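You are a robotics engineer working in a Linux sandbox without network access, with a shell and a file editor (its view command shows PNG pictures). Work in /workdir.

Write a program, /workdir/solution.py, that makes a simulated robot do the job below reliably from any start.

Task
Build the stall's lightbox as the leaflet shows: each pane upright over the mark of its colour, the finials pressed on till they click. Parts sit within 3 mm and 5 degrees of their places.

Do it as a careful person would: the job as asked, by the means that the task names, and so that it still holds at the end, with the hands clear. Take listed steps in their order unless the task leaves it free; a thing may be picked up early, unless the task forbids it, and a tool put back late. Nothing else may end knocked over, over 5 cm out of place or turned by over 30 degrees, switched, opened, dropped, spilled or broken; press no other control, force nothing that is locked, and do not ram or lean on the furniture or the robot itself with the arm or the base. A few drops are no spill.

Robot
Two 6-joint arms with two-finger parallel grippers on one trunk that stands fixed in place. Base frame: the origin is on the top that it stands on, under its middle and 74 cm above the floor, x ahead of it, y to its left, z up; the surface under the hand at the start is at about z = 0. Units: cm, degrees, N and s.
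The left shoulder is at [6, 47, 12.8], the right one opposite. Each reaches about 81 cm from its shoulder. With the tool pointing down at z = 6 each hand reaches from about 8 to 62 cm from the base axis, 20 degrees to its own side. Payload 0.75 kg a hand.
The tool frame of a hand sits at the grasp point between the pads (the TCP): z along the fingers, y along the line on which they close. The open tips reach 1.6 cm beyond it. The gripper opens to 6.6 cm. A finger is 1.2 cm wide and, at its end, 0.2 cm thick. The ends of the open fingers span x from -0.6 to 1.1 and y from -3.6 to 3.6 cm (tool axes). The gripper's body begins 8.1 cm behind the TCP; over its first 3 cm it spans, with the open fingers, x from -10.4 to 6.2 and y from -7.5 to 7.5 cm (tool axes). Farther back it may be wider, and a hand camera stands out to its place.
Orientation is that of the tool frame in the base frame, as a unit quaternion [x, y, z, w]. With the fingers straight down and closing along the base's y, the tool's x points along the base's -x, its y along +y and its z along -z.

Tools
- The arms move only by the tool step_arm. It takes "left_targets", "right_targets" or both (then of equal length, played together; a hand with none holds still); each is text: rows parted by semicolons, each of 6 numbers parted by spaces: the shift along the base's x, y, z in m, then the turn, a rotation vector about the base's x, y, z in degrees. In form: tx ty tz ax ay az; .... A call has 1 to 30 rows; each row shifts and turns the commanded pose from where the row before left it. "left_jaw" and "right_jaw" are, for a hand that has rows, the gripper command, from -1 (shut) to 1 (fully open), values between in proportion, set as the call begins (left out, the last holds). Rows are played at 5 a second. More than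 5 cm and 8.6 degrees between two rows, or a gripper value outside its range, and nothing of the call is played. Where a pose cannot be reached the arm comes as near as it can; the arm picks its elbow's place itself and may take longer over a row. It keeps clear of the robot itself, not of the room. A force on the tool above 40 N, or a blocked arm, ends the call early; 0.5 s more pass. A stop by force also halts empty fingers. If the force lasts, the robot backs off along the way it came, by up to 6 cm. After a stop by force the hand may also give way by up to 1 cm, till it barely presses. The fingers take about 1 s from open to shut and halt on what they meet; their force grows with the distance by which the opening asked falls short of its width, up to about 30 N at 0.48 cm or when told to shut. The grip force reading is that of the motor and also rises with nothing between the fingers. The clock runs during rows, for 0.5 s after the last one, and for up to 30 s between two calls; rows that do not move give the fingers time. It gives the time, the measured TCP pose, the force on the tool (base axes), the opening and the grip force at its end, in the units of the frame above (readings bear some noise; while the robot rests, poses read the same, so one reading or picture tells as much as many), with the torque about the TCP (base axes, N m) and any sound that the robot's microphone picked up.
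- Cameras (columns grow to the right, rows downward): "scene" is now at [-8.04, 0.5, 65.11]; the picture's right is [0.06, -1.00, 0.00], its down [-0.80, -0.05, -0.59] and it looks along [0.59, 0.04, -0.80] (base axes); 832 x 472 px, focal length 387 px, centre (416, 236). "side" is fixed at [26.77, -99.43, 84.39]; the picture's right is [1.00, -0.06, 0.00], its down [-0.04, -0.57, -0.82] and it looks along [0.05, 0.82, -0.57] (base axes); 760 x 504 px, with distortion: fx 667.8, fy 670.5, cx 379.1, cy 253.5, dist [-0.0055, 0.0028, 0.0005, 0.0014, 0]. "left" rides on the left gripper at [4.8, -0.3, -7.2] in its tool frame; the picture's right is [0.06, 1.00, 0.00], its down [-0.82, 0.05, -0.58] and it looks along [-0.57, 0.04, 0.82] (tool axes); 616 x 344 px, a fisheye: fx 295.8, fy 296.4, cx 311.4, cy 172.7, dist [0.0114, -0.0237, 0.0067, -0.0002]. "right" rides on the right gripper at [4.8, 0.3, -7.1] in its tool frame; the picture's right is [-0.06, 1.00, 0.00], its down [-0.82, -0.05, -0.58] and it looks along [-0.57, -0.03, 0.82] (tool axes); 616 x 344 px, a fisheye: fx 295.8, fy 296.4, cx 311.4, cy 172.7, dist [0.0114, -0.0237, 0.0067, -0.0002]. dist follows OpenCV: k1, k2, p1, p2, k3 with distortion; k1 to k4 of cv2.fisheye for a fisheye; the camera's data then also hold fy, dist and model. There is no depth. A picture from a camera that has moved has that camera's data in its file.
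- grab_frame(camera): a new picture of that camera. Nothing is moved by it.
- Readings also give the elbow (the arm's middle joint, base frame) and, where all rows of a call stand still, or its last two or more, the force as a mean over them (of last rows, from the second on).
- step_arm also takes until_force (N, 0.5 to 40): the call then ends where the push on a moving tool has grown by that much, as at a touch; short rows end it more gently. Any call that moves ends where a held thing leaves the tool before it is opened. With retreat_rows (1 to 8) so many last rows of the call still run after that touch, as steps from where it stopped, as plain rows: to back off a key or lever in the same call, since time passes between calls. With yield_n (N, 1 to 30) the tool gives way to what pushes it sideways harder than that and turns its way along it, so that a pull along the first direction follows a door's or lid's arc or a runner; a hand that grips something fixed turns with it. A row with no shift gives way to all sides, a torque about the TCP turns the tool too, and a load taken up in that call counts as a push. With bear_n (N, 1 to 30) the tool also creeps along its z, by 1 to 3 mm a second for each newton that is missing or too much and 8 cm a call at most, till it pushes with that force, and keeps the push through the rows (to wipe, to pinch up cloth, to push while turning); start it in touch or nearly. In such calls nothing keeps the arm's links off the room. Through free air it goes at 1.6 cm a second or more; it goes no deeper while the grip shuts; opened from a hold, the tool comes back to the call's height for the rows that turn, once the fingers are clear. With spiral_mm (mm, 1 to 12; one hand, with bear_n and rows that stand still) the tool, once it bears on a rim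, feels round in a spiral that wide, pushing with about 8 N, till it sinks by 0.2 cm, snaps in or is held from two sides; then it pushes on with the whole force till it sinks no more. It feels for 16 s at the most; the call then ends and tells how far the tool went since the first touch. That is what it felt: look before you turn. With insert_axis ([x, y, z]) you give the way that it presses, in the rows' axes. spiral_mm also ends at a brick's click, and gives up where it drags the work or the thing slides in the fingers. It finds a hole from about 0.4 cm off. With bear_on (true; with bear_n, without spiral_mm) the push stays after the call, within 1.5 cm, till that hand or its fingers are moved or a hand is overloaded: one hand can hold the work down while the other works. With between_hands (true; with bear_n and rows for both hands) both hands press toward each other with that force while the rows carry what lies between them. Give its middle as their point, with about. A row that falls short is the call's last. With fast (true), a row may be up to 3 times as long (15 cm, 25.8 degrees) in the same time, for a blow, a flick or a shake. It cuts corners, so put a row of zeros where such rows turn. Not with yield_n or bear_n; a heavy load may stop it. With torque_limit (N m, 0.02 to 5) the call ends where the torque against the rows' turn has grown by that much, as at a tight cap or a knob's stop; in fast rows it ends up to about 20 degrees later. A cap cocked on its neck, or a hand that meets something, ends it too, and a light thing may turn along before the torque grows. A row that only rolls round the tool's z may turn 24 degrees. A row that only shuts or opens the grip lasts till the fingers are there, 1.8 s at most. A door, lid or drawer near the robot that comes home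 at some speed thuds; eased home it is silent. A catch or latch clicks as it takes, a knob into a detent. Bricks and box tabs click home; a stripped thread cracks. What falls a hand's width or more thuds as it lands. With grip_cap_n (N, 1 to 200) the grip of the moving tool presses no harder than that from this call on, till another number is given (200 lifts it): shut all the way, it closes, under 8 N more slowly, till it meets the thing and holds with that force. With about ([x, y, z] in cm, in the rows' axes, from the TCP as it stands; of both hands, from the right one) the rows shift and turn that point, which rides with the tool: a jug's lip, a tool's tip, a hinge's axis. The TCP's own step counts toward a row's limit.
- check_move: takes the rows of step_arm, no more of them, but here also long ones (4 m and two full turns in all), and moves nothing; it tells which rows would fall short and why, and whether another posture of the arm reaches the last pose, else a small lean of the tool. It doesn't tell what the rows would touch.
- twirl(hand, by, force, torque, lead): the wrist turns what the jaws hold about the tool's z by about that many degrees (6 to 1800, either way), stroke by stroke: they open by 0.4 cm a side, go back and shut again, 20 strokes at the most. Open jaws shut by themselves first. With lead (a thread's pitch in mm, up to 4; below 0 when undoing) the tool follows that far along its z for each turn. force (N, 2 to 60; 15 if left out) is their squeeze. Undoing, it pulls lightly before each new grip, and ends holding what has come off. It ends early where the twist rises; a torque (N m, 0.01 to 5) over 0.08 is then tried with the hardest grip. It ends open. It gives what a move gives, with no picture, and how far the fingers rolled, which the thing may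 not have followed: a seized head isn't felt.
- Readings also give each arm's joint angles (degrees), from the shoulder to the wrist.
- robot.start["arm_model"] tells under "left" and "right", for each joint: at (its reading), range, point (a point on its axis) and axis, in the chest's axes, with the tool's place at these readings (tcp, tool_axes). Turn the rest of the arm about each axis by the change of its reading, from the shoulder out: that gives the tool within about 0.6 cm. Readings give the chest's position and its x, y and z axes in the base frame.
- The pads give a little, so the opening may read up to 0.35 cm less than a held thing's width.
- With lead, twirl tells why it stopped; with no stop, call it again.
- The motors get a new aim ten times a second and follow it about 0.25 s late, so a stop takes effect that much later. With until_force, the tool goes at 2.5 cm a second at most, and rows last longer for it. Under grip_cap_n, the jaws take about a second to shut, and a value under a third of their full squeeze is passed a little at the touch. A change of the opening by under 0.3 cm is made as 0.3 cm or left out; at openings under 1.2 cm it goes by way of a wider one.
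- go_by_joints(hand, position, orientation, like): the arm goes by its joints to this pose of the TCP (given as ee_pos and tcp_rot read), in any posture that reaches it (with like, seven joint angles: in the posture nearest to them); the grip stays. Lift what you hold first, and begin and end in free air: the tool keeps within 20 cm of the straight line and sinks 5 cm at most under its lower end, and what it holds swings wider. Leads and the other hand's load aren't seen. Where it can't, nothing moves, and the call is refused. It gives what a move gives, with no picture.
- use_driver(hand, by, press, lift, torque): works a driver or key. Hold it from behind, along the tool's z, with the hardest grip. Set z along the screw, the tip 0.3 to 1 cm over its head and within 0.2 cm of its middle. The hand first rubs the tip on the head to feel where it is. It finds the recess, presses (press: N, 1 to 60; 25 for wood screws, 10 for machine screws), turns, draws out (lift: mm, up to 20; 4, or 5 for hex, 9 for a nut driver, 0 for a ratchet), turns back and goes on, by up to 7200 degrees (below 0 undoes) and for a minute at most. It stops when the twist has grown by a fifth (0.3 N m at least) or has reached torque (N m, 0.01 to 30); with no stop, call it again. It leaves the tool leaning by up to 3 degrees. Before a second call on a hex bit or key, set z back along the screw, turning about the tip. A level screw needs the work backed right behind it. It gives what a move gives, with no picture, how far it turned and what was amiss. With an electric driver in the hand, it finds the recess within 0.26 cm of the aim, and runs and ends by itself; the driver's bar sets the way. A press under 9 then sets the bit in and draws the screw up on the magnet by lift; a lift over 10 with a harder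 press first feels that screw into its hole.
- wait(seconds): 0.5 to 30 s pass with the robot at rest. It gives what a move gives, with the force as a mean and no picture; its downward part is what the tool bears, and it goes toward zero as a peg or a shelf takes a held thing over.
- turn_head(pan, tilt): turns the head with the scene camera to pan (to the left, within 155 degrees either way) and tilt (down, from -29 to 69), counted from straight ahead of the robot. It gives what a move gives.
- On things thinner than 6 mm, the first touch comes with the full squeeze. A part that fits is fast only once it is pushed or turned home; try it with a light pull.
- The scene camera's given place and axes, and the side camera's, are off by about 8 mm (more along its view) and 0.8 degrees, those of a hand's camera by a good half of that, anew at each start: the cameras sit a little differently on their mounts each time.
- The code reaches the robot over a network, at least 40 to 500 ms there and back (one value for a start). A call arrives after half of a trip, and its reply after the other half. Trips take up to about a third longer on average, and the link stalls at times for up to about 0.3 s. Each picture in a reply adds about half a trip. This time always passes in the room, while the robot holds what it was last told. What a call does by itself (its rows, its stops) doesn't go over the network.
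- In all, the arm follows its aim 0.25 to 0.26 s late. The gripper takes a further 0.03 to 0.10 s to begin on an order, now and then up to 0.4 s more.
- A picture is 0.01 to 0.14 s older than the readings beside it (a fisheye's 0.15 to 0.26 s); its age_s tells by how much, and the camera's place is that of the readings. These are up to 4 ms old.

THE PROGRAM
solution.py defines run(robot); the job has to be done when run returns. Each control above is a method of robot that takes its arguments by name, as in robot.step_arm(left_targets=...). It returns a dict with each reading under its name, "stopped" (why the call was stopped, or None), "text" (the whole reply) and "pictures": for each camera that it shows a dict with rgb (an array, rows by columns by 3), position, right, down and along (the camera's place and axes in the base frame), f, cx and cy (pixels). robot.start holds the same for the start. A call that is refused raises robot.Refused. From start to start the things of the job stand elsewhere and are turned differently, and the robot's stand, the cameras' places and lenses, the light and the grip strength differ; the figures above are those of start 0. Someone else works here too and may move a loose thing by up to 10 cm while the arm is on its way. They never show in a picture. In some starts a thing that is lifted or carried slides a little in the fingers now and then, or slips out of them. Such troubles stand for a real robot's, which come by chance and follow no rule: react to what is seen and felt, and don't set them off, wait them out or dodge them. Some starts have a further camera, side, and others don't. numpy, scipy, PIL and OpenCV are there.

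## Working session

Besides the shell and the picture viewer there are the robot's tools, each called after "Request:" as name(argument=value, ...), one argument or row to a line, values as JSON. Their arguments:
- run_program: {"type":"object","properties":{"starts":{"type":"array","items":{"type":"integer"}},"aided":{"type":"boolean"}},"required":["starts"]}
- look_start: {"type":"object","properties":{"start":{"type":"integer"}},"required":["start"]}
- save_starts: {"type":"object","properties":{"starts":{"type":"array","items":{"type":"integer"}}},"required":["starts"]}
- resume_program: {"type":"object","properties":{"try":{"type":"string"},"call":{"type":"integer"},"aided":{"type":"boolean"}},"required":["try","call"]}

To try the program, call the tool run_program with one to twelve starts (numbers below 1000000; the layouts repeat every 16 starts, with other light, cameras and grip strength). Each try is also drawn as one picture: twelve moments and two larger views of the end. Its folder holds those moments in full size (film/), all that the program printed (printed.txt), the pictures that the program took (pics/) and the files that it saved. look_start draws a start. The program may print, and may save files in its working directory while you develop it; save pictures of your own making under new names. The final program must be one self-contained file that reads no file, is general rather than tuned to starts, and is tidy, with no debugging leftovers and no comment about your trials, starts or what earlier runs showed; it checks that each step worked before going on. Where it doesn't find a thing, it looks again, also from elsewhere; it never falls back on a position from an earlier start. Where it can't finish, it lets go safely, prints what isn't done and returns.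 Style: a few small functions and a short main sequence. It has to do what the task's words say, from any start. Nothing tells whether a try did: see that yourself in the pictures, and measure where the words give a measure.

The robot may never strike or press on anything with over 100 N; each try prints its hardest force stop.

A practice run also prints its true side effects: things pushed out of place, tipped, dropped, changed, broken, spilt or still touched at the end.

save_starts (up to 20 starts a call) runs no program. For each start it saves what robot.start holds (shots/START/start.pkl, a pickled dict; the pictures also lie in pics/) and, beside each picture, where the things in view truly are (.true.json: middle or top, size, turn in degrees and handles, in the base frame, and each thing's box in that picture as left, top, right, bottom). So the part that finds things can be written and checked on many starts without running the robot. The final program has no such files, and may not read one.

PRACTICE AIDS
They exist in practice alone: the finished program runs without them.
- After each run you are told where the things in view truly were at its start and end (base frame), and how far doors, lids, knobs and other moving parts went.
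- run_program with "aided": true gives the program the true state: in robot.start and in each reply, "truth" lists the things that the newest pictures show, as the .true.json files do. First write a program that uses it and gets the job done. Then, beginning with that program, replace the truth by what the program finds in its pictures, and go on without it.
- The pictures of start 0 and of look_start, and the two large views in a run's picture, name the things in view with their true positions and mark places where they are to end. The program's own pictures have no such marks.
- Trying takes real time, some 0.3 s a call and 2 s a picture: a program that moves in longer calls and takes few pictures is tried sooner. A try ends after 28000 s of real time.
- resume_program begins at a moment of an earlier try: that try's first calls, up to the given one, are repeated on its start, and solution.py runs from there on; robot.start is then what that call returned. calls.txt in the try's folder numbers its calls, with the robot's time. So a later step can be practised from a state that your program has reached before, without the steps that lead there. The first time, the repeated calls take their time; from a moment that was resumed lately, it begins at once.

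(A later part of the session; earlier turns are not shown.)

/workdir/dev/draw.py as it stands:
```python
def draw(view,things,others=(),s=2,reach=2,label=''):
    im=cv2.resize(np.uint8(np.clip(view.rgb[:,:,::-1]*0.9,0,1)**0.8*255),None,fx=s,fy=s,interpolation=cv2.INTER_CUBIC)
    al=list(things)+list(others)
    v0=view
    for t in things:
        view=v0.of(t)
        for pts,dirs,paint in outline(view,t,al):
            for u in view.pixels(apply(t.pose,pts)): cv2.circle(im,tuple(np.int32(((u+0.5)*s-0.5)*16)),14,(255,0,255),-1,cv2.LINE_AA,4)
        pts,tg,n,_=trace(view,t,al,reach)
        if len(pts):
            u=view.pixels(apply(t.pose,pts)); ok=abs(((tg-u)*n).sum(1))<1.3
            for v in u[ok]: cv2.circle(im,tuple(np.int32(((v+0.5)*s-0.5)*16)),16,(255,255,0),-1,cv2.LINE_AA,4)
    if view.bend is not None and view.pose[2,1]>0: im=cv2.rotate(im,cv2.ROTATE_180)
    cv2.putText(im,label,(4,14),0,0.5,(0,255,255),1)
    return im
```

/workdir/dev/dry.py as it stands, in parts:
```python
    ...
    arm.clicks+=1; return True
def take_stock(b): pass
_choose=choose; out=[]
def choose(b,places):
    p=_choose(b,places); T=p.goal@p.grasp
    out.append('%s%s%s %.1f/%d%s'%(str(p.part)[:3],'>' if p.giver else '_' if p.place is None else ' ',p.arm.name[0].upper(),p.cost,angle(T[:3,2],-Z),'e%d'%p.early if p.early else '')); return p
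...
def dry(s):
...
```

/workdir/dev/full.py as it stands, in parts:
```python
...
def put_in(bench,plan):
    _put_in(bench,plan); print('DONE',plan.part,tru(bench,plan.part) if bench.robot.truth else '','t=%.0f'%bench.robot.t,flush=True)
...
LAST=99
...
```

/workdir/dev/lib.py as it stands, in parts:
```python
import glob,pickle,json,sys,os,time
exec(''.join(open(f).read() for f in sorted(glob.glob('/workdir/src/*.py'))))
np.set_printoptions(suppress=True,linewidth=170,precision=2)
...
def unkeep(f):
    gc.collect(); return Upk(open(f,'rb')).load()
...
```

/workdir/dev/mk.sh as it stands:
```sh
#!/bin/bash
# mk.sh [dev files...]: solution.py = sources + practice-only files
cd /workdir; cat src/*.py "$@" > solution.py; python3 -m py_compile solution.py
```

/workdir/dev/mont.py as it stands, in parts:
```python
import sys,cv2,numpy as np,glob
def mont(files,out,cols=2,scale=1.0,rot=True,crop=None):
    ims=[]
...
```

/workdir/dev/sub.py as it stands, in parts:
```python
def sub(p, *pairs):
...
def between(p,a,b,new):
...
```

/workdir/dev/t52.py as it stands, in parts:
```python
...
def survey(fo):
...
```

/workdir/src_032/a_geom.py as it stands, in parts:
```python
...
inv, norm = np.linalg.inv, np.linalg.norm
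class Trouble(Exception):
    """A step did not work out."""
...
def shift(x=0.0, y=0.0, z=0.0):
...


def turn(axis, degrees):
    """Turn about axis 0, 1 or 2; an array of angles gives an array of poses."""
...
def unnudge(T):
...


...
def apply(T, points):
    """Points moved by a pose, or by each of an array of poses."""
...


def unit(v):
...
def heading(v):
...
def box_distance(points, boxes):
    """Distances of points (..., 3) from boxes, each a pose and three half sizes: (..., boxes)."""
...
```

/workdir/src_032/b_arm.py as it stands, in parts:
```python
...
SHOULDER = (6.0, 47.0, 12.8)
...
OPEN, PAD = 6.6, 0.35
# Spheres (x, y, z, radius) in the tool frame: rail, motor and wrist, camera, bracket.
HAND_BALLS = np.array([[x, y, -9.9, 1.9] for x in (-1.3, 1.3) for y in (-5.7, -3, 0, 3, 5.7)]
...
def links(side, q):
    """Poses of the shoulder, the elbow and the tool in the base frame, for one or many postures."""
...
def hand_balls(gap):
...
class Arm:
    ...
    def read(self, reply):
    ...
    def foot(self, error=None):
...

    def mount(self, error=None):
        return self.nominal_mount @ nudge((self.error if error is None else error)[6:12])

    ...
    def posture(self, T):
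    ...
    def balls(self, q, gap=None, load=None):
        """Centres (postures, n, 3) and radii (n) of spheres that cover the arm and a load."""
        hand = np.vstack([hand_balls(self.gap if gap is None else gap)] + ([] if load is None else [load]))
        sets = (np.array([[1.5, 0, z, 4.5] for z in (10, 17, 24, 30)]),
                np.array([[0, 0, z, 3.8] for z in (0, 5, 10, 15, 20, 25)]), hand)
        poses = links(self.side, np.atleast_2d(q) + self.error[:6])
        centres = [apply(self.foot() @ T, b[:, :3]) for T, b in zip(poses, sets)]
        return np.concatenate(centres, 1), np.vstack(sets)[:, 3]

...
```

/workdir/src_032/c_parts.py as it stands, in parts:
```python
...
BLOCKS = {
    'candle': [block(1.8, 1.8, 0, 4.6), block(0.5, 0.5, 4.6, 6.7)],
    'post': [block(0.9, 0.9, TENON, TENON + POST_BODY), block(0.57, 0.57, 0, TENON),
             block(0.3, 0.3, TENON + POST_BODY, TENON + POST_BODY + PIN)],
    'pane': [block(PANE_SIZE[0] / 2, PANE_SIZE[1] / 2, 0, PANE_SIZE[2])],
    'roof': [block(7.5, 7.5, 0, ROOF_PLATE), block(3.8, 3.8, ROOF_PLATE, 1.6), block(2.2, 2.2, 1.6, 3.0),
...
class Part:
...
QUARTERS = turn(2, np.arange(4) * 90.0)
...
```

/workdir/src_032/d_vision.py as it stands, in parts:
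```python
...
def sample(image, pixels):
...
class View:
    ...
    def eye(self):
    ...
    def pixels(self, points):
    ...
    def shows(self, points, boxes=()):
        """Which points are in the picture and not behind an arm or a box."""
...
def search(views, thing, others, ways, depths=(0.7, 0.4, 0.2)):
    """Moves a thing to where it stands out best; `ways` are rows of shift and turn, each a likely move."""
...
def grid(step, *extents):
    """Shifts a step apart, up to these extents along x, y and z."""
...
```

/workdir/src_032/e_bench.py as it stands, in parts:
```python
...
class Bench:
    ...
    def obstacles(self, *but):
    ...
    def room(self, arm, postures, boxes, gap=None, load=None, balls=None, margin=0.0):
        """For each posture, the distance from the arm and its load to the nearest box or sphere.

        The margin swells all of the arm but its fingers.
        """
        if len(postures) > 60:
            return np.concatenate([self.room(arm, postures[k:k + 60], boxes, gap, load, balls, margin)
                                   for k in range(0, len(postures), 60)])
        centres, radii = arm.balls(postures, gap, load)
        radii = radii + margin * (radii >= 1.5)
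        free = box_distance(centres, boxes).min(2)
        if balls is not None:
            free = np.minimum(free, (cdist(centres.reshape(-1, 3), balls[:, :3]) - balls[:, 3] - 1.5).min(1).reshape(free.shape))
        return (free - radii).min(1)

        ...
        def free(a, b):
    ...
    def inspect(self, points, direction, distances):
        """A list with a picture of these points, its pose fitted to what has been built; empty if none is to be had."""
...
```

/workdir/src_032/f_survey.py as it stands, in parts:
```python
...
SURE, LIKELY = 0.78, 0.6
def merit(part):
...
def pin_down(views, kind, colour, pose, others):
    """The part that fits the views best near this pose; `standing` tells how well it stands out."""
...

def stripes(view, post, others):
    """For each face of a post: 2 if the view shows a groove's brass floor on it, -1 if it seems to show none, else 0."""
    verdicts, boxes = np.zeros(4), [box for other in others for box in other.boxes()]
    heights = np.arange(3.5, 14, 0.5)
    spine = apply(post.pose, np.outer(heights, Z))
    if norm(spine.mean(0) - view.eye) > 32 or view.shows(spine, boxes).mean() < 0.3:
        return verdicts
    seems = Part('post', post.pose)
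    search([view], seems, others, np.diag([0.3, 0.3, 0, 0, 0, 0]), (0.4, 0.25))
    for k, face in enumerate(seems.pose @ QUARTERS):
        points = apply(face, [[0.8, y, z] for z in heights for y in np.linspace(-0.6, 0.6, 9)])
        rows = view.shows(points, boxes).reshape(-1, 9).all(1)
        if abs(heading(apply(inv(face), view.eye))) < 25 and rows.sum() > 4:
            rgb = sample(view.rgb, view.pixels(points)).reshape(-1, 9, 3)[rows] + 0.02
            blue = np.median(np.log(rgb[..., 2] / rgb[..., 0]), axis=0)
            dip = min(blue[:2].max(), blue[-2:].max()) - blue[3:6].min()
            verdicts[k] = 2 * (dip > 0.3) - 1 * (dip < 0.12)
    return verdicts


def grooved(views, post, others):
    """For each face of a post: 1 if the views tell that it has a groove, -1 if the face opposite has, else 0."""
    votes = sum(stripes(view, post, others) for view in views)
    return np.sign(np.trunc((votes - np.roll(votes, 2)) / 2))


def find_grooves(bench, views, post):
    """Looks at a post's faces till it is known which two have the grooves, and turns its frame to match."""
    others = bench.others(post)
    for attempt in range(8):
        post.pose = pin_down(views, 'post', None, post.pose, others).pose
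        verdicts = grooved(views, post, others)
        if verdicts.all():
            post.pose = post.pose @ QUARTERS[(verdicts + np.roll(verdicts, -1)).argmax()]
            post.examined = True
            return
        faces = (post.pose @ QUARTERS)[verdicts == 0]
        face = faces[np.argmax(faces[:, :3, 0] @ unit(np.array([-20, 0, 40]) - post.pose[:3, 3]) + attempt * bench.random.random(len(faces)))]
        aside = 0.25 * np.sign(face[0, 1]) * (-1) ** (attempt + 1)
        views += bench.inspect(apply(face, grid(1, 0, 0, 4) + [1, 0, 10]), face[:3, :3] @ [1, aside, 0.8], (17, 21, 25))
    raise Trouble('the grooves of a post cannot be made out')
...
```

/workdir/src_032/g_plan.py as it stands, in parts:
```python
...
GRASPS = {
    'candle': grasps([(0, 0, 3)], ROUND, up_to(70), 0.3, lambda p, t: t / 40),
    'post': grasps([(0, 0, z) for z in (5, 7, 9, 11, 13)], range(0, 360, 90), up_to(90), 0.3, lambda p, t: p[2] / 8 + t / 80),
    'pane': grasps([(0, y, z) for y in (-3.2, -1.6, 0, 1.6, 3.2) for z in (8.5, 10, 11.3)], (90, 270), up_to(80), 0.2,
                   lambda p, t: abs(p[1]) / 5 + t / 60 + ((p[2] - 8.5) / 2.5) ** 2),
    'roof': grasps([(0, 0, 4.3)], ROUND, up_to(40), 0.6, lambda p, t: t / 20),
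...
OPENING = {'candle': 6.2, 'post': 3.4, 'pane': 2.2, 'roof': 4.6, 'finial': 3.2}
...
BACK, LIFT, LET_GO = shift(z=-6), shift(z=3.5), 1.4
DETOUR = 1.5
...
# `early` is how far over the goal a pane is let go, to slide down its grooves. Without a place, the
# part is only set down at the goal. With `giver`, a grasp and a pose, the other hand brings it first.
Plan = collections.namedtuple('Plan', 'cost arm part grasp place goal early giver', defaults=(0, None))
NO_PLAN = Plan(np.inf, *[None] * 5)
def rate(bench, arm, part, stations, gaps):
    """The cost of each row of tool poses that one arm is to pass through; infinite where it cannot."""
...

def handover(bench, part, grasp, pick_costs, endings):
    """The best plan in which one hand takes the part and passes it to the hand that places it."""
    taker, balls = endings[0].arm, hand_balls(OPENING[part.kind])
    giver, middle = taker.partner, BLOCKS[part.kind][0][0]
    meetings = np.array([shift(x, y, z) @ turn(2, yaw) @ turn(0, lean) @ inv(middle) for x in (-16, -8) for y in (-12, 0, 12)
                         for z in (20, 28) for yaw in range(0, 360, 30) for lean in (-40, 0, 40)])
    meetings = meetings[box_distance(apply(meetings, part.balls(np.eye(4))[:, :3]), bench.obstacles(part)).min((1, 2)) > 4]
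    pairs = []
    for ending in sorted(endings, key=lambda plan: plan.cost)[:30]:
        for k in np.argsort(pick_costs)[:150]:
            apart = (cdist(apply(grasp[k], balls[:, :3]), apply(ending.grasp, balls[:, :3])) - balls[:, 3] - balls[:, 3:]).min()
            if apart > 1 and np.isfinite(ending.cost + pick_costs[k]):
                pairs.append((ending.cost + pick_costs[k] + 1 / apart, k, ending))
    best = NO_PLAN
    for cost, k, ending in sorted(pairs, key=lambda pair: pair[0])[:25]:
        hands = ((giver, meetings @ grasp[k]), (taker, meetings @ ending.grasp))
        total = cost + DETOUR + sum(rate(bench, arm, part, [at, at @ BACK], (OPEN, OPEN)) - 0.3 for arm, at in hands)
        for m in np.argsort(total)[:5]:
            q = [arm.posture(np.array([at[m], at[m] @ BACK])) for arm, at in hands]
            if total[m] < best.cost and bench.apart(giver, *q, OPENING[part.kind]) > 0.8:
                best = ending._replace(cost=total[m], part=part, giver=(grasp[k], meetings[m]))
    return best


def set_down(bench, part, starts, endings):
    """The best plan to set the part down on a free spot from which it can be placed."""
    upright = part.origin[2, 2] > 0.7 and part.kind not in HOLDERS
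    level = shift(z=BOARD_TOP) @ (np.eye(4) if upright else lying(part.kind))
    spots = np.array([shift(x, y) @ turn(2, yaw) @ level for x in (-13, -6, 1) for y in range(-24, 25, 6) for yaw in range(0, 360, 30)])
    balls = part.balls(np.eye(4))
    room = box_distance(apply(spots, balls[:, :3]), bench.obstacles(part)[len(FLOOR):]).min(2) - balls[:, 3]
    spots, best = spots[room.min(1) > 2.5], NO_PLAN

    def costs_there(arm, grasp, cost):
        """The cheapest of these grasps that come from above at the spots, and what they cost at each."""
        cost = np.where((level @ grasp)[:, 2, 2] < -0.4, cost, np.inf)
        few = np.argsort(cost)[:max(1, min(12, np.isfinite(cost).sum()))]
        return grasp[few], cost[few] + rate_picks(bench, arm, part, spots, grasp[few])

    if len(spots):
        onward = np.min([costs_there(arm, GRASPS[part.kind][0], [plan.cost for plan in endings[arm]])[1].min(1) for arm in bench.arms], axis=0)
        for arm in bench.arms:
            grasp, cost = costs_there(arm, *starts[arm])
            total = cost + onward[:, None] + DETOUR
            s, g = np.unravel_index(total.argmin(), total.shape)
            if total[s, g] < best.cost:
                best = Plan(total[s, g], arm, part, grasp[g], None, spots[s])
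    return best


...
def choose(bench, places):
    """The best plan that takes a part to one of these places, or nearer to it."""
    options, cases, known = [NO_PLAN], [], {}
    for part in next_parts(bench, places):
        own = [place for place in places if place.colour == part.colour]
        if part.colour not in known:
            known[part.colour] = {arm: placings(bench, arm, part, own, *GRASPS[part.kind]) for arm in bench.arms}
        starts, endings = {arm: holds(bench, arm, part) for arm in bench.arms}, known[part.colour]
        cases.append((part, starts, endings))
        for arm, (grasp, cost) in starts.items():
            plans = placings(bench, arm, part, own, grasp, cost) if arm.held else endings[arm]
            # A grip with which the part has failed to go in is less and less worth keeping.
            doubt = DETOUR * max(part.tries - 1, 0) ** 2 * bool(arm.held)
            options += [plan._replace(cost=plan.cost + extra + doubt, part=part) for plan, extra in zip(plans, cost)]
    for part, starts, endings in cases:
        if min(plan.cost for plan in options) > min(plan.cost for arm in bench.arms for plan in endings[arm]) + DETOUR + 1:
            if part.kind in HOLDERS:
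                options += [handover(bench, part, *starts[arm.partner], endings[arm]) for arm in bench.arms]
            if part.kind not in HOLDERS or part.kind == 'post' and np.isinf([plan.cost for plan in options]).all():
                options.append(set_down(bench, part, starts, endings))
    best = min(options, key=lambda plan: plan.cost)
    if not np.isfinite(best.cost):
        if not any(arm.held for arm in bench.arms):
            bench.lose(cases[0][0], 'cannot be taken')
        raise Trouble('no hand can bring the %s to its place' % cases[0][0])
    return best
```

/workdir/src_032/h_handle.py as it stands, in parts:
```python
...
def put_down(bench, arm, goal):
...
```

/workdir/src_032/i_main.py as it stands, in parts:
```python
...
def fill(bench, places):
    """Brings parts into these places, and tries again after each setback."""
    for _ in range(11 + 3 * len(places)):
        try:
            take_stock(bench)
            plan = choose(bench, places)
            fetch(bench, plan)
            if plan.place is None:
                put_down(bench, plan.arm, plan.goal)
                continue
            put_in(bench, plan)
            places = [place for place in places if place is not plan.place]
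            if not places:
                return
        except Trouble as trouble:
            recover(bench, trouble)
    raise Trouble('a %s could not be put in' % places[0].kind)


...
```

```bash
cd /workdir; grep -n "" runs/032_start89/printed.txt | sed -n '42,70p' | cut -c1-215; grep "found finial" runs/032_start84/printed.txt | cut -c1-150;  grep -B3 -A3 "not where it was" runs/032_start86/printed.txt | cut -c1-200; python3 dev/mont.py runs/032_start89/s019*.jpg runs/032_start89/s020*.jpg runs/032_start89/s021*.jpg -c 1 --norot
```

```text
42: [16] #191 seize post true [ 8.5 15.   9. ] yaw 90 tilt 0 | est-true [ 0.23 -0.07 -0.06] yaw 90.1 tilt 0.3 fit 0.78/152 moved [ 0.27 -0.03  0.1  -0.25 -0.64 -0.13]
43: [17] #203 measure_load post true [-5.8 -5.1 14.8] yaw -1 tilt 2 | est-true [0.09 0.01 0.18] yaw -0.8 tilt 1.3 fit 0.68/192 moved [ 0.08 -0.12 -0.02 -0.42 -0.45 -0.07]
44: [18] #212 measure_load post true [-5.5 -5.4 12.3] yaw 0 tilt 0 | est-true [0.09 0.08 0.02] yaw 0.4 tilt 0.4 fit 0.56/156 moved [-0.    0.09 -0.03  0.53 -0.08  0.06]
45: [19] #221 measure_load post true [-5.5 -5.6 11.4] yaw 0 tilt 1 | est-true [0.13 0.36 0.05] yaw 0.6 tilt 2.4 fit 0.50/138 moved [-0.09 -0.1  -0.01 -0.68  0.    0.39]
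46: [20] #229 measure_load post true [-5.6 -5.9 12.6] yaw -1 tilt 3 | est-true [0.18 0.43 0.09] yaw 0.0 tilt 1.0 fit 0.38/106 moved [ 0.05  0.01  0.01 -0.3  -0.17  0.39]
47: [21] #233 measure_load post true [-5.6 -5.9 12.5] yaw -1 tilt 3 | est-true [0.15 0.38 0.12] yaw -0.1 tilt 0.3 fit 0.39/111 moved [ 0.03  0.04  0.03  0.3  -0.11  0.19]
48:   in put_in/put_in/insert/enter/measure_load #233 [('left', 1.68, 'post'), ('right', 6.6, 'None')]
49:Setback: the post cannot be made out in the fingers.
50:JOB #234 post [-5.45 -5.59  4.49] left   held cost 0.6 z 9.3 tilt -43 az -91 early 0 t=490 cpu 0
51: [22] #240 measure_load post true [-5.8 -5.5 13.7] yaw -2 tilt 2 | est-true [0.09 0.06 0.04] yaw -1.2 tilt 1.8 fit 0.66/179 moved [-0.03 -0.11 -0.14 -0.32 -0.22 -0.24]
52: [23] #248 measure_load post true [-5.6 -5.5 12.4] yaw 0 tilt 0 | est-true [0.12 0.07 0.06] yaw -0.0 tilt 0.1 fit 0.56/160 moved [-0.02 -0.16 -0.06 -0.35  0.03 -0.02]
53: [24] #256 measure_load post true [-5.4 -5.7 12.5] yaw 0 tilt 1 | est-true [ 0.06  0.49 -0.05] yaw 0.2 tilt 0.6 fit 0.62/161 moved [ 0.07  0.01  0.02 -0.37 -0.07  0.43]
54: [25] #266 measure_load post true [-5.5 -6.1 12.7] yaw -1 tilt 1 | est-true [0.13 0.49 0.03] yaw 0.3 tilt 0.9 fit 0.57/159 moved [-0.04 -0.06 -0.05 -0.31  0.39  0.29]
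55:   #274 t=550  ["right hand out of reach, approached as far as the arm can: row 11 (row 11: the arm would meet the robot's body; short by 1.3 cm and 3.0 degrees)"]
56:   in put_in/put_in/insert/enter/measure_load/measure/views/move_on/follow/play #274 [('left', 1.68, 'post'), ('right', 6.6, 'None')]
57:Setback: the right arm was stopped: out of reach.
58:JOB #275 post [-5.42 -5.78  4.62] left   held cost 2.1 z 9.3 tilt -41 az -91 early 0 t=552 cpu 0
59: [26] #281 measure_load post true [-5.7 -5.8 13.9] yaw -2 tilt 2 | est-true [0.07 0.13 0.14] yaw -1.4 tilt 2.3 fit 0.66/177 moved [ 0.02  0.02  0.04  0.06  0.26 -0.09]
60:   #288 t=574  ["right hand out of reach, approached as far as the arm can: row 13 (row 13: the arm would meet the robot's body; short by 1.5 cm and 4.0 degrees)"]
61:   in put_in/put_in/insert/enter/measure_load/measure/views/move_on/follow/play #288 [('left', 1.68, 'post'), ('right', 6.6, 'None')]
62:Setback: the right arm was stopped: out of reach.
63:JOB #290 post [-5.6  -5.31  5.18] left   held cost 6.6 z 9.2 tilt -41 az -91 early 0 t=577 cpu 0
64: [27] #296 measure_load post true [-5.7 -5.3 14.2] yaw -2 tilt 1 | est-true [ 0.08  0.02 -0.01] yaw -0.9 tilt 1.5 fit 0.64/178 moved [-0.01  0.04 -0.05  0.24 -0.07  0.11]
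65: [28] #302 measure_load post true [-5.5 -5.4 12.2] yaw 0 tilt 0 | est-true [0.06 0.04 0.09] yaw 0.0 tilt 0.3 fit 0.62/188 moved [-0.06 -0.01  0.04  0.15  0.06 -0.25]
66: [29] #312 measure_load post true [-5.5 -5.5 11.1] yaw 0 tilt 1 | est-true [-0.02 -0.04  0.09] yaw 0.2 tilt 0.3 fit 0.65/185 moved [ 0.1   0.04  0.07  0.42  0.27 -0.38]
67: [30] #321 release post true [-5.5 -5.5 10.3] yaw 0 tilt 0 | est-true [ 0.1   0.03 -0.03] yaw -0.3 tilt 0.5 fit 0.71/249 moved [ 0.03 -0.04  0.12  0.38 -0.52 -0.14]
68:DONE post (array([-5.5, -5.5, 10.3]), 0.0, 0) t=632
69:JOB #321 post [ 9.12 21.04  0.78] left    cost 2.2 z 7.4 tilt -30 az -0 early 0 t=632 cpu 0
70: [31] #325 seize post true [ 8.5 21.   9. ] yaw 180 tilt 0 | est-true [-0.05 -0.21 -0.24] yaw 170.1 tilt 0.7 fit 0.69/179 moved [-0.33 -0.27 -0.08 -0.48  1.84  3.92]
   found finial None 1.15 finial true [-18.4   7.8   0.8] yaw 42 tilt 89 | est-true [ 0.12 -0.04  0.1 ] yaw -88.1 tilt 90.4
   found finial None 1.01 finial true [-16.  -26.7   1.6] yaw 175 tilt 89 | est-true [ 0.51 -0.11 -0.69] yaw 49.7 tilt 89.2
   found finial None 1.06 finial true [ -4.7 -36.4   1.6] yaw 172 tilt 89 | est-true [0.19 0.16 0.03] yaw 117.2 tilt 89.1
   found finial None 1.09 finial true [-13.9 -12.8   1.6] yaw -179 tilt 89 | est-true [ 0.17 -0.03  0.07] yaw -127.8 tilt 90.4
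   found finial None 1.24 finial true [-19.2   1.6   0.8] yaw 49 tilt 90 | est-true [ 0.32 -0.04  0.07] yaw -16.9 tilt 88.8
   found finial None 1.30 finial true [-16.  -26.7   1.6] yaw 175 tilt 89 | est-true [0.18 0.09 0.  ] yaw 179.3 tilt 90.1
JOB #636 finial [-9.72  4.69  1.66] left    cost 2.8 z 1.8 tilt +40 az -80 early 0 t=1267 cpu 1
 [61] #641 seize finial true [-11.7  -1.2   1.7] yaw -34 tilt 91 | est-true [ 0.95  6.79 -0.05] yaw 54.3 tilt 89.9 fit 0.51/31 moved [-0.01  0.03 -0.01  0.08  0.02 -0.67]
   in fetch/pick/seize/lose #641 [('left', 6.61, 'None'), ('right', 2.96, 'None')]
Setback: the finial is not where it was.
   found finial None 1.17 finial true [-11.3  -2.4   1.6] yaw 118 tilt 90 | est-true [0.18 0.12 0.02] yaw 104.9 tilt 90.5
JOB #645 finial [-9.96 -1.68  1.63] left    cost 2.1 z 2.2 tilt -50 az -80 early 0 t=1295 cpu 1
 [62] #650 seize finial true [-11.3  -2.4   1.6] yaw 118 tilt 90 | est-true [ 0.    0.12 -0.09] yaw -57.7 tilt 90.1 fit 0.97/63 moved [ 0.   -0.   -0.03  0.03 -0.15  0.49]
```

View /workdir/v.png

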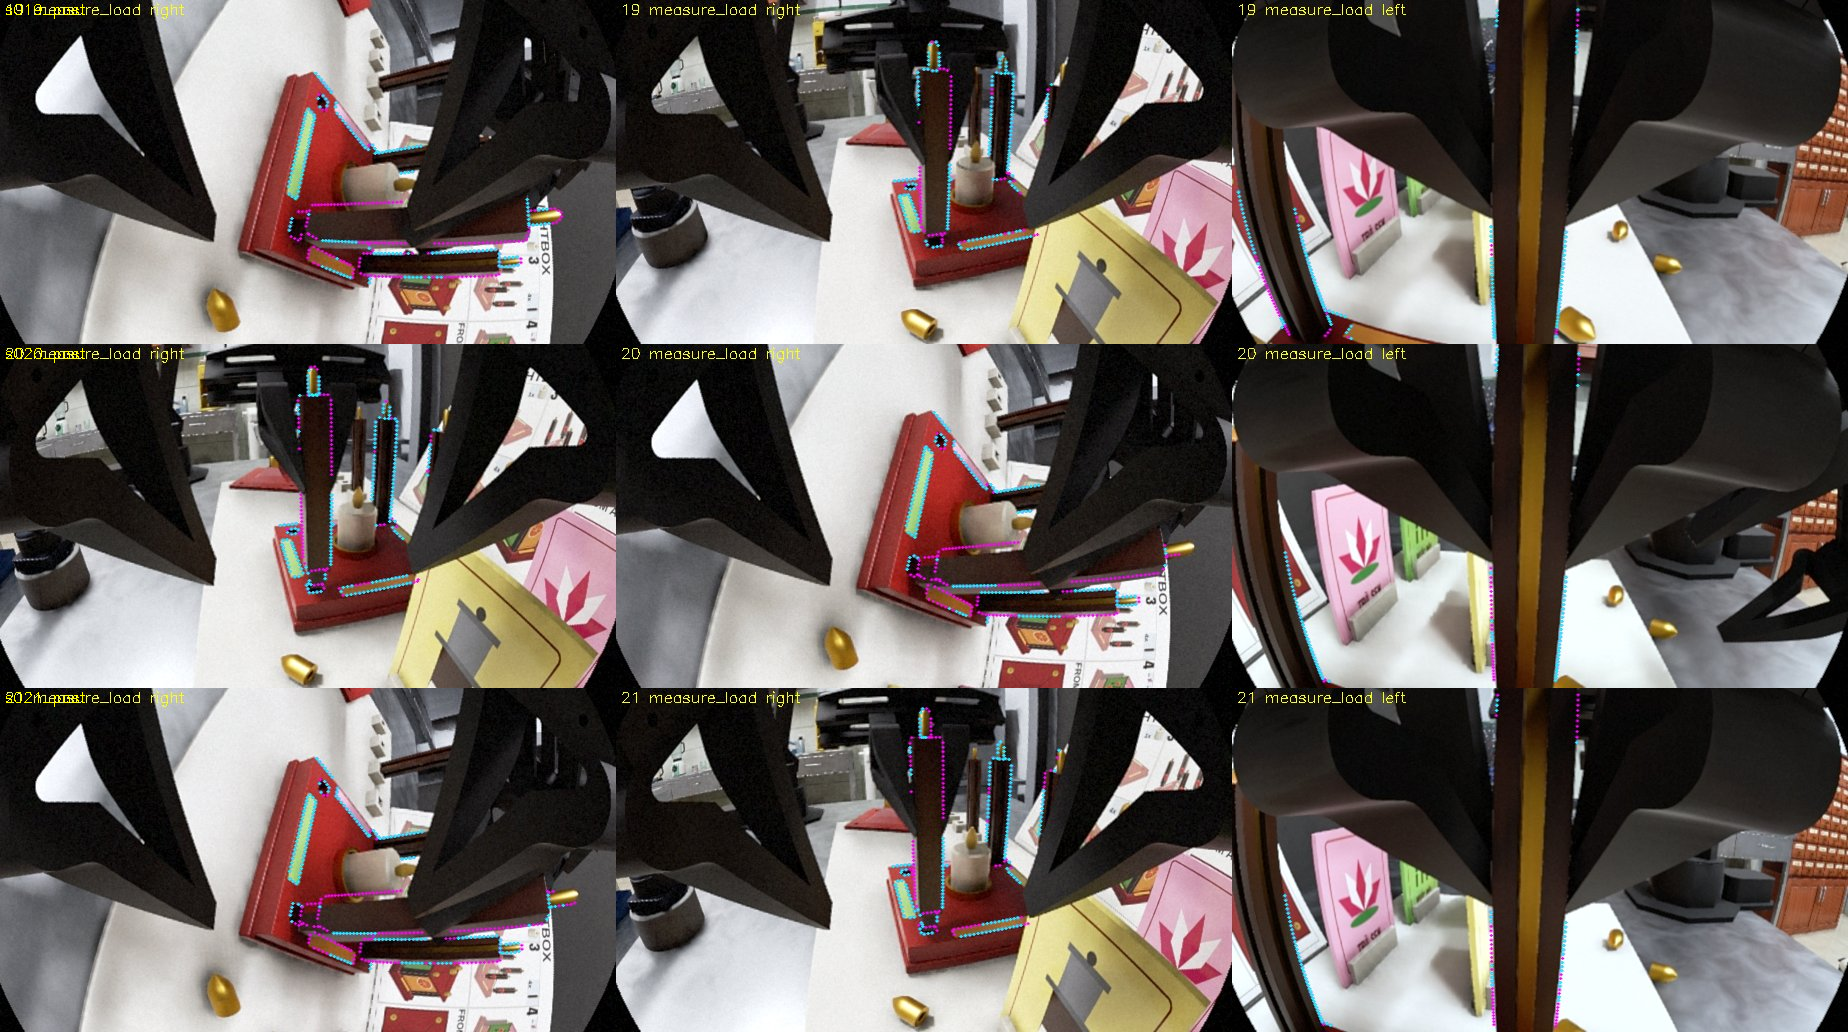

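```bash
cd /workdir; cat > /tmp/e2.py <<'EOF'
exec(open('/workdir/dev/sub.py').read())
S='/workdir/src/'
between(S+'f_survey.py','def stripes(view','def take_stock','''def stripes(view, post, others):
    """For each face of a post: 1 if the view shows a groove on it, as a brass or a dark band, -1 if it is plain, else 0."""
    verdicts, boxes = np.zeros(4), [box for other in others for box in other.boxes()]
    heights = np.arange(3.5, 14, 0.5)
    spine = apply(post.pose, np.outer(heights, Z))
    if norm(spine.mean(0) - view.eye) > 32 or view.shows(spine, boxes).mean() < 0.3:
        return verdicts
    seems = Part('post', post.pose)
    search([view], seems, others, np.diag([0.3, 0.3, 0, 0, 0, 0]), (0.4, 0.25))
    for k, face in enumerate(seems.pose @ QUARTERS):
        points = apply(face, [[0.8, y, z] for z in heights for y in np.linspace(-0.6, 0.6, 9)])
        rows = view.shows(points, boxes).reshape(-1, 9).all(1)
        if abs(heading(apply(inv(face), view.eye))) < 42 and rows.sum() > 4:
            rgb = np.log(sample(view.rgb, view.pixels(points)).reshape(-1, 9, 3)[rows] + 0.02)
            across = np.median([rgb[..., 2] - rgb[..., 0], rgb[..., 0]], axis=1)
            dips = np.minimum(across[:, :3].max(1), across[:, -3:].max(1)) - across[:, 3:6].min(1)
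            verdicts[k] = 1 * (dips > [0.6, 1.2]).any() - 1 * (np.ptp(across[:, 1:-1], axis=1).max() < 0.3)
    return verdicts


def grooved(views, post, others):
    """For each face of a post: 1 if the views tell that it has a groove, -1 if the face opposite has, else 0."""
    votes = sum((stripes(view, post, others) for view in views), np.zeros(4))
    return np.sign(votes - np.roll(votes, 2))


def find_grooves(bench, views, post):
    """Looks at a post's faces till it is known which two have the grooves, and turns its frame to match."""
    others = bench.others(post)
    for attempt in range(8):
        seems = pin_down(views, 'post', None, post.pose, others)
        post.pose = seems.pose if merit(seems) > LIKELY else post.pose
        verdicts = grooved(views, post, others)
        if verdicts.all():
            post.pose = post.pose @ QUARTERS[(verdicts + np.roll(verdicts, -1)).argmax()]
            post.examined = True
            return
        faces = (post.pose @ QUARTERS)[verdicts == 0]
        in_sight = faces[:, :3, 0] @ unit(np.array([-20, 0, 40]) - post.pose[:3, 3])
        face = faces[np.argmax(in_sight + attempt * bench.random.random(len(faces)))]
        aside = 0.25 * np.sign(face[0, 1]) * (-1) ** (attempt + 1)
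        views += bench.inspect(apply(face, grid(1, 0, 0, 4) + [1, 0, 10]), face[:3, :3] @ [1, aside, 0.8], (17, 21, 25))
    raise Trouble('the grooves of a post cannot be made out')


''')
sub(S+'e_bench.py','''        free = box_distance(centres, boxes).min(2)
''','''        free = box_distance(centres, boxes).min(2)
        free[:, ARM_BALLS:] = np.minimum(free[:, ARM_BALLS:], box_distance(centres[:, ARM_BALLS:], [arm.pedestal()])[..., 0])
''','''        """For each posture, the distance from the arm and its load to the nearest box or sphere.

        The margin swells all of the arm but its fingers.''','''        """For each posture, the distance from the arm and its load to the nearest box or sphere, or to its own pedestal.

        The margin swells all of the arm but its fingers.''')
sub(S+'b_arm.py','''        sets = (np.array([[1.5, 0, z, 4.5] for z in (10, 17, 24, 30)]),
                np.array([[0, 0, z, 3.8] for z in (0, 5, 10, 15, 20, 25)]), hand)
        poses = links(self.side, np.atleast_2d(q) + self.error[:6])
''','''        sets, poses = (UPPER_ARM_BALLS, FOREARM_BALLS, hand), links(self.side, np.atleast_2d(q) + self.error[:6])
''','''# Spheres (x, y, z, radius) in the tool frame: rail''','''# Spheres (x, y, z, radius) that cover the links.
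UPPER_ARM_BALLS = np.array([[1.5, 0, z, 4.5] for z in (10, 17, 24, 30)])
FOREARM_BALLS = np.array([[0, 0, z, 3.8] for z in (0, 5, 10, 15, 20, 25)])
ARM_BALLS = len(UPPER_ARM_BALLS) + len(FOREARM_BALLS)
# The same in the tool frame: rail''','''    def mount(self, error=None):''','''    def pedestal(self):
        return self.foot() @ shift(SHOULDER[0], self.side * SHOULDER[1], 10), np.array([7, 7, 10])

    def mount(self, error=None):''')
between(S+'g_plan.py','def handover(','def set_down(','''def cheapest(plans, count):
    return sorted(plans, key=lambda plan: plan.cost)[:count]


def pair_costs(part, grasp, endings):
    """The cost of each plan if its hand is to take the part from one that has each grasp: (grasps, plans)."""
    balls = hand_balls(OPENING[part.kind])
    takers = apply(np.array([plan.grasp for plan in endings]), balls[:, :3])[:, None]
    apart = np.array([(norm(giver[:, None] - takers, axis=3) - balls[:, 3] - balls[:, 3:]).min((1, 2))
                      for giver in apply(grasp, balls[:, :3])])
    return np.where(apart > 1, 1 / np.maximum(apart, 1), np.inf) + [plan.cost + DETOUR for plan in endings]


def handover(bench, part, grasp, pick_costs, endings):
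    """The best plan in which one hand takes the part and passes it to the hand of these plans."""
    taker, middle, best = endings[0].arm, BLOCKS[part.kind][0][0], NO_PLAN
    meetings = np.array([shift(x, y, z) @ turn(2, yaw) @ turn(0, lean) @ inv(middle) for x in (-16, -8) for y in (-12, 0, 12)
                         for z in (20, 28) for yaw in range(0, 360, 30) for lean in (-40, 0, 40)])
    meetings = meetings[box_distance(apply(meetings, part.balls(np.eye(4))[:, :3]), bench.obstacles(part)).min((1, 2)) > 4]
    picks = np.argsort(pick_costs)[:150]
    grasp, endings = grasp[picks], cheapest(endings, 4500 // len(picks))
    costs = pick_costs[picks, None] + pair_costs(part, grasp, endings)
    for k, e in zip(*np.unravel_index(np.argsort(costs, axis=None)[:min(25, np.isfinite(costs).sum())], costs.shape)):
        hands = ((taker.partner, meetings @ grasp[k]), (taker, meetings @ endings[e].grasp))
        total = costs[k, e] + sum(rate(bench, arm, part, [at, at @ BACK], (OPEN, OPEN)) - 0.3 for arm, at in hands)
        for m in np.argsort(total)[:5]:
            q = [arm.posture(np.array([at[m], at[m] @ BACK])) for arm, at in hands]
            if total[m] < best.cost and bench.apart(taker.partner, *q, OPENING[part.kind]) > 0.8:
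                best = endings[e]._replace(cost=total[m], part=part, giver=(grasp[k], meetings[m]))
    return best


def lendings(part, endings):
    """Plans in which the other hand only holds the part, so that it can be taken back for one of these plans."""
    grasp = GRASPS[part.kind][0]
    costs = pair_costs(part, grasp, cheapest(endings, 30)).min(1)
    return [Plan(cost, endings[0].arm.partner, part, G, None, None) for G, cost in zip(grasp, costs)]


''')
sub(S+'g_plan.py','''                options += [handover(bench, part, *starts[arm.partner], endings[arm]) for arm in bench.arms]
''','''                options += [handover(bench, part, *starts[arm.partner], endings[arm]) for arm in bench.arms]
                options += [handover(bench, part, *starts[arm], lendings(part, endings[arm])) for arm in bench.arms if arm.held]
''','''part is only set down at the goal. With `giver`''','''part is only set down at the goal, or held. With `giver`''')
sub(S+'i_main.py','''            if plan.place is None:
                put_down(bench, plan.arm, plan.goal)
                continue
            put_in(bench, plan)
            places = [place for place in places if place is not plan.place]
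            if not places:
                return
''','''            if plan.place:
                put_in(bench, plan)
                places = [place for place in places if place is not plan.place]
            elif plan.goal is not None:
                put_down(bench, plan.arm, plan.goal)
            if not places:
                return
''')
sub('/workdir/dev/full.py',"T=p.goal@p.grasp","T=(np.eye(4) if p.goal is None else p.goal)@p.grasp")
sub('/workdir/dev/dry.py',"T=p.goal@p.grasp","T=(np.eye(4) if p.goal is None else p.goal)@p.grasp")
EOF
python3 /tmp/e2.py; cat > dev/t54.py <<'EOF'
exec(open('/workdir/dev/t52.py').read().split("if __name__")[0])
for fo in sorted(glob.glob('/workdir/runs/03[012]_*')):
    s=survey(fo)
    if not s: continue
    b,views,extra=s; out=[]
    for post in [p for p in b.parts if p.kind=='post']:
        T=post.pose; others=b.others(post); r=[]
        for vs in (views,views+extra):
            post.pose=pin_down(vs,'post',None,T,others).pose
            k=int(round((heading(post.pose[:,0])-heading(T[:,0]))/90))%4
            st=np.array([np.roll(stripes(v,post,others),k) for v in vs])*[1,1,-1,-1]
            r.append('%d/%d,%d/%d'%((st[:,::2]>0).sum(),(st[:,::2]<0).sum(),(st[:,1::2]>0).sum(),(st[:,1::2]<0).sum()))
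        out.append(' '.join(r))
    print(fo[-11:],' | '.join(out),flush=True)
EOF
cat > dev/t55.py <<'EOF'
exec(open('/workdir/dev/lib.py').read())
b,tr,C,(marks,step,places)=unkeep(sorted(glob.glob('runs/032_start83/k*c416.pkl'))[0])
L,R=b.arms; t0=time.time()
plan=choose(b,places); print(plan.part,plan.arm.name,plan.cost,plan.place,unnudge(plan.grasp),plan.grasp[:3,2],unnudge(plan.giver[1]),time.time()-t0)
R.held,R.grip,L.held=L.held,inv(plan.grasp),None
plan=choose(b,places); print(plan.part,plan.arm.name,plan.cost,unnudge(plan.grasp),plan.grasp[:3,2],unnudge(plan.giver[1]),time.time()-t0)
EOF
(timeout 500 python3 dev/t54.py > /tmp/d1.txt 2>&1 & python3 dev/t55.py; timeout 300 python3 dev/dry.py 4 8; wait); cat /tmp/d1.txt
```

```text
pink pane right 6.612360003166933 None [ -0.    -3.51   8.24 -83.74 -83.74 -58.63] [ 0.    0.94 -0.34] [-16.   -16.02  15.21 -40.     0.     0.  ] 2.296325445175171
pink pane left 4.161657321254117 [   0.      0.38    8.64  122.05 -122.05   10.68] [-0.   -0.17 -0.98] [-16.   -16.02  15.21 -40.     0.     0.  ] 7.134213209152222
4 y12 can L 1.0/0 | pos L 2.7/10 | pos L 2.1/0 | pos L 2.4/0 | pos L 2.3/0 | yel L 3.6/30e1 | gre>L 4.5/10 | pin>L 3.9/0 | ora>L 5.3/20e1 | roo L 1.0/0 | fin R 2.3/70 | fin_L 3.9/10 | fin L 1.6/50 | fin_R 4.1/20 | fin R 1.8/50 | fin_R 5.5/10 | fin L 1.9/50 cpu 54s robot 1249s
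8 y2 can L 2.6/60 | pos L 3.2/50 | pos L 2.5/10 | pos L 2.5/30 | pos L 2.0/0 | gre R 3.0/30 | ora R 3.4/30 | pin>L 4.6/10 | yel R 4.5/40e2 | roo L 1.9/20 | fin R 2.1/50 | fin_L 4.0/40 | fin L 1.7/50 | fin_R 4.0/40 | fin R 1.7/50 | fin_L 4.8/0 | fin L 1.6/50 cpu 49s robot 1187s
030_start48 0/0,0/0 2/0,2/0 | 0/0,1/0 2/0,3/0 | 0/0,0/0 2/0,1/0 | 1/0,0/0 3/0,1/0
030_start49 1/0,0/0 2/0,1/0 | 0/0,1/0 2/0,2/0 | 0/0,0/0 2/0,1/0 | 0/0,0/0 2/0,2/0
030_start50 1/0,0/0 3/0,2/0 | 0/0,1/0 2/0,3/0 | 0/0,0/0 3/0,2/0 | 0/0,0/0 2/0,3/0
030_start52 1/0,0/0 2/0,1/0 | 1/0,1/0 3/0,3/0 | 1/0,1/0 4/0,2/0 | 0/0,0/0 1/0,4/0
030_start56 2/0,0/0 2/0,2/0 | 0/0,2/0 2/0,2/0 | 1/0,0/0 3/0,1/0 | 0/0,0/0 1/0,1/0
030_start57 1/0,0/0 1/0,5/0 | 0/0,2/0 2/0,7/0 | 1/0,0/0 3/0,1/0 | 0/0,0/0 1/0,1/0
031_start68 1/0,1/0 1/0,0/0 | 0/0,1/0 1/0,2/0 | 1/0,0/0 2/0,1/0 | 0/0,0/0 1/0,2/0
031_start71 2/0,0/0 1/0,3/0 | 0/0,2/0 3/0,2/0 | 2/0,0/0 2/0,2/0 | 0/0,0/0 1/0,2/0
031_start72 2/0,0/0 2/0,1/0 | 0/0,2/0 2/0,3/0 | 1/0,0/0 3/0,1/0 | 0/0,0/0 1/0,2/0
031_start75 1/0,0/0 0/0,1/0 | 0/0,1/0 2/0,2/0 | 1/0,0/0 3/0,2/0 | 0/0,0/0 1/0,2/0
031_start76 1/0,0/0 1/0,1/0 | 0/0,1/0 2/0,1/0 | 0/0,1/0 2/0,1/0 | 0/0,0/0 1/0,3/0
031_start77 2/0,0/0 2/0,0/0 | 0/0,2/0 2/0,3/0 | 2/0,0/0 3/0,1/0 | 0/0,1/0 1/0,1/0
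032_start83 2/0,0/0 2/0,2/0 | 0/0,2/0 4/0,2/0 | 2/0,0/0 4/0,2/0 | 0/0,0/0 2/0,3/0
032_start84 2/0,0/0 2/0,2/0 | 0/0,2/0 2/0,3/0 | 2/0,0/0 4/0,4/0 | 0/0,0/0 2/0,1/0
032_start86 1/0,0/0 2/0,2/0 | 0/0,1/0 2/0,1/0 | 0/0,1/0 2/0,2/0 | 0/0,0/0 2/0,2/0
032_start88 2/0,0/0 1/0,1/0 | 0/0,2/0 2/0,3/0 | 1/0,0/0 2/0,3/0 | 0/0,1/0 5/0,2/0
032_start89 1/0,0/0 1/0,3/0 | 0/0,2/0 4/0,2/0 | 1/0,0/0 2/0,1/0 | 0/0,0/0 2/0,2/0
032_start90 1/0,0/0 4/0,4/0 | 0/0,1/0 6/0,3/0 | 1/0,0/0 0/0,0/0 | 0/0,0/0 4/0,0/0
```

```bash
cd /workdir; cat > dev/res1.py <<'EOF'
_run=run
def run(robot):
    global RESUME,LAST,fasten
    if robot.start['time_s']>800:
        RESUME='/workdir/runs/032_start83/k010_step_c416.pkl'; fasten=lambda plan,watch: None
    else:
        RESUME='/workdir/runs/032_start90/k007_step_c295.pkl'; LAST=5
        global press_home; press_home=lambda b: None
    _run(robot)
EOF
dev/mk.sh dev/draw.py dev/dbg.py dev/full.py dev/res1.py; sed -n '414,417p' runs/032_start83/calls.txt; tail -2 runs/032_start90/calls.txt
```

```text
414 978.7 s step_arm
415 979.0 s grab_frame
416 981.0 s step_arm
417 984.1 s step_arm
294 614.1 s grab_frame
295 614.2 s grab_frame
```

Request:
resume_program(
  try="032_start83",
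  call=416,
  aided=true,
)

```text
start 83: the program ran to its end; ended at 2000 s after 440 calls; force stops 0; side effects: none; picture: runs/033_start83/film.png
truly, at the start (base frame, cm): green lightbox pane middle [46.5, -30.5, 7.1], turned -90.0 degrees; orange lightbox pane middle [35.0, -30.5, 7.1], turned -90.0 degrees; yellow lightbox pane middle [35.0, -17.0, 7.1], turned -90.0 degrees; pink lightbox pane middle [46.5, -17.0, 7.1], turned -90.0 degrees; grooved post middle [45.3, 35.0, 9.0], turned -180.0 degrees; grooved post middle [45.3, 29.0, 9.0], turned 90.0 degrees; grooved post middle [45.3, 23.0, 9.0], turned -180.0 degrees; grooved post middle [45.3, 17.0, 9.0], turned 90.0 degrees; battery candle middle [18.8, 21.1, 3.4], turned 165.0 degrees; lightbox roof middle [30.8, 31.0, 3.5], turned -90.0 degrees; brass finial middle [26.4, 6.4, 1.6], turned -106.0 degrees; brass finial middle [26.4, -0.3, 1.6], turned -149.0 degrees; brass finial middle [29.6, -33.4, 1.6], turned -76.0 degrees; brass finial middle [25.2, -26.2, 1.6], turned -170.0 degrees; lightbox plinth middle [36.8, 2.0, 2.8], turned -90.0 degrees; lightbox board middle [36.8, 2.0, 1.5], turned -90.0 degrees
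truly, at the end (base frame, cm): green lightbox pane middle [31.3, 2.0, 10.1], turned -90.0 degrees; orange lightbox pane middle [36.8, -3.5, 10.1], turned 180.0 degrees; yellow lightbox pane middle [42.3, 2.0, 10.1], turned -90.0 degrees; pink lightbox pane middle [36.7, 7.5, 10.1], turned 0.0 degrees; grooved post middle [42.3, 7.6, 10.3], turned -180.0 degrees; grooved post middle [31.3, 7.5, 10.3], turned -91.0 degrees; grooved post middle [31.3, -3.5, 10.3], turned 0.0 degrees; grooved post middle [42.3, -3.5, 10.3], turned 90.0 degrees; battery candle middle [36.9, 2.0, 7.2], turned 60.0 degrees; lightbox roof middle [36.7, 2.0, 19.2], turned -180.0 degrees; brass finial middle [42.3, 7.6, 18.6], turned -7.0 degrees; brass finial middle [31.2, 7.5, 18.6], turned 1.0 degrees; brass finial middle [31.3, -3.5, 18.6], turned 167.0 degrees; brass finial middle [42.3, -3.5, 18.6], turned -178.0 degrees; orange t-shirt middle [33.7, -50.8, 3.2], its own corners (two of the hem, then the upper outer ends) [[33.3, -42.9, 0.1], [34.1, -50.1, 0.1], [23.9, -55.7, 0.1], [41.4, -45.3, 0.1]], the middle of its top edge [31.4, -59.2, 0.5], 20% lying open
lt 89 | est-true [0.01 0.04 0.  ] yaw -138.7 tilt 89.1 fit 0.92/59 moved [ 0.01 -0.02 -0.01 -0.08  0.06  0.24]
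 [74] #764 measure_load finial true [-5.4  5.6 23. ] yaw 2 tilt 2 | est-true [-0.05 -0.08 -0.1 ] yaw -90.5 tilt 1.7 fit 0.79/71 moved [-0.04  0.02  0.01  0.37 -0.16  0.09]
 [75] #771 measure_load finial true [-5.5  5.6 21.3] yaw 3 tilt 0 | est-true [-0.02 -0.07 -0.11] yaw -90.0 tilt 0.4 fit 0.69/61 moved [ 0.06  0.12  0.01  0.39  0.08 -0.01]
 [76] #785 release finial true [-5.6  5.5 18.7] yaw 3 tilt 0 | est-true [ 0.   -0.05 -0.13] yaw -90.3 tilt 0.1 fit 0.50/53 moved [ 0.04 -0.03 -0.06 -1.01 -0.33 -0.1 ]
DONE finial (array([-5.6,  5.5, 18.7]), 3.0, 0) t=1848
 [77] #787 press finial true [ 5.5  5.5 18.7] yaw -10 tilt 0 | est-true [ 0.13  0.05 -0.09] yaw -80.4 tilt 0.0 fit 0.35/9 moved [ 0.04  0.01 -0.01 -0.    0.02  0.08]
   #799 t=1874  ['heard: snap']
   pressed left astride [-4.1  2.4 17.5] True steps 7 moved [-0.05  0.11 -0.6  -0.33 -0.28  0.08] lag [-0.09  0.03  5.14  1.39 -3.73 -0.31] tau [ 0.74 -9.55 -5.51 -0.31 -0.22  0.  ]
   #800 t=1876 stopped in row 3 (left hand): the held thing left the tool; the commanded pose is now the measured one []
 [78] #806 press finial true [ 5.5 -5.5 18.7] yaw -178 tilt 0 | est-true [-0.05  0.05 -0.13] yaw 90.2 tilt 0.3 fit 0.39/11 moved [-0.05 -0.   -0.01 -0.26 -0.19 -0.33]
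   #819 t=1914  ['heard: snap']
   pressed right astride [ 1.9  0.4 16.3] True steps 7 moved [-0.02 -0.03 -0.68  0.43 -0.2   0.22] lag [ 0.63  1.92  1.56 -0.98 -0.24 -0.05] tau [-0.68 -9.14 -6.23 -0.22 -1.44  0.  ]
 [79] #825 press finial true [-5.5 -5.5 18.7] yaw 167 tilt 0 | est-true [ 0.08 -0.   -0.1 ] yaw 80.4 tilt 0.4 fit 0.69/18 moved [-0.   -0.04  0.    0.22  0.27 -0.18]
   #835 t=1945  ['heard: snap']
   pressed right astride [-1.2 -0.8 14.4] True steps 4 moved [-0.    0.06 -0.3   0.67 -0.48 -0.12] lag [-0.44  0.07  3.79  1.15 -3.36 -1.19] tau [ 0.31 -7.32 -4.6  -0.05 -0.27  0.  ]
   #836 t=1947 stopped in row 3 (right hand): the held thing left the tool; the commanded pose is now the measured one []
 [80] #844 press finial true [-5.5  5.5 18.7] yaw 1 tilt 0 | est-true [ 0.13 -0.12 -0.1 ] yaw -90.7 tilt 0.4 fit 0.68/19 moved [-0.    0.04 -0.    0.   -0.37 -0.48]
   #852 t=1988  ['heard: snap']
   pressed left astride [ 2.3 -1.5 15.6] True steps 3 moved [ 0.06  0.02 -0.12 -0.9  -0.72 -0.  ] lag [ 0.76  1.05  2.   -0.77 -0.58  0.08] tau [-0.51 -7.07 -5.2  -0.23 -0.61  0.  ]
The lightbox is built.
END t=2000 real 2333 cpu 41 MB 215
```

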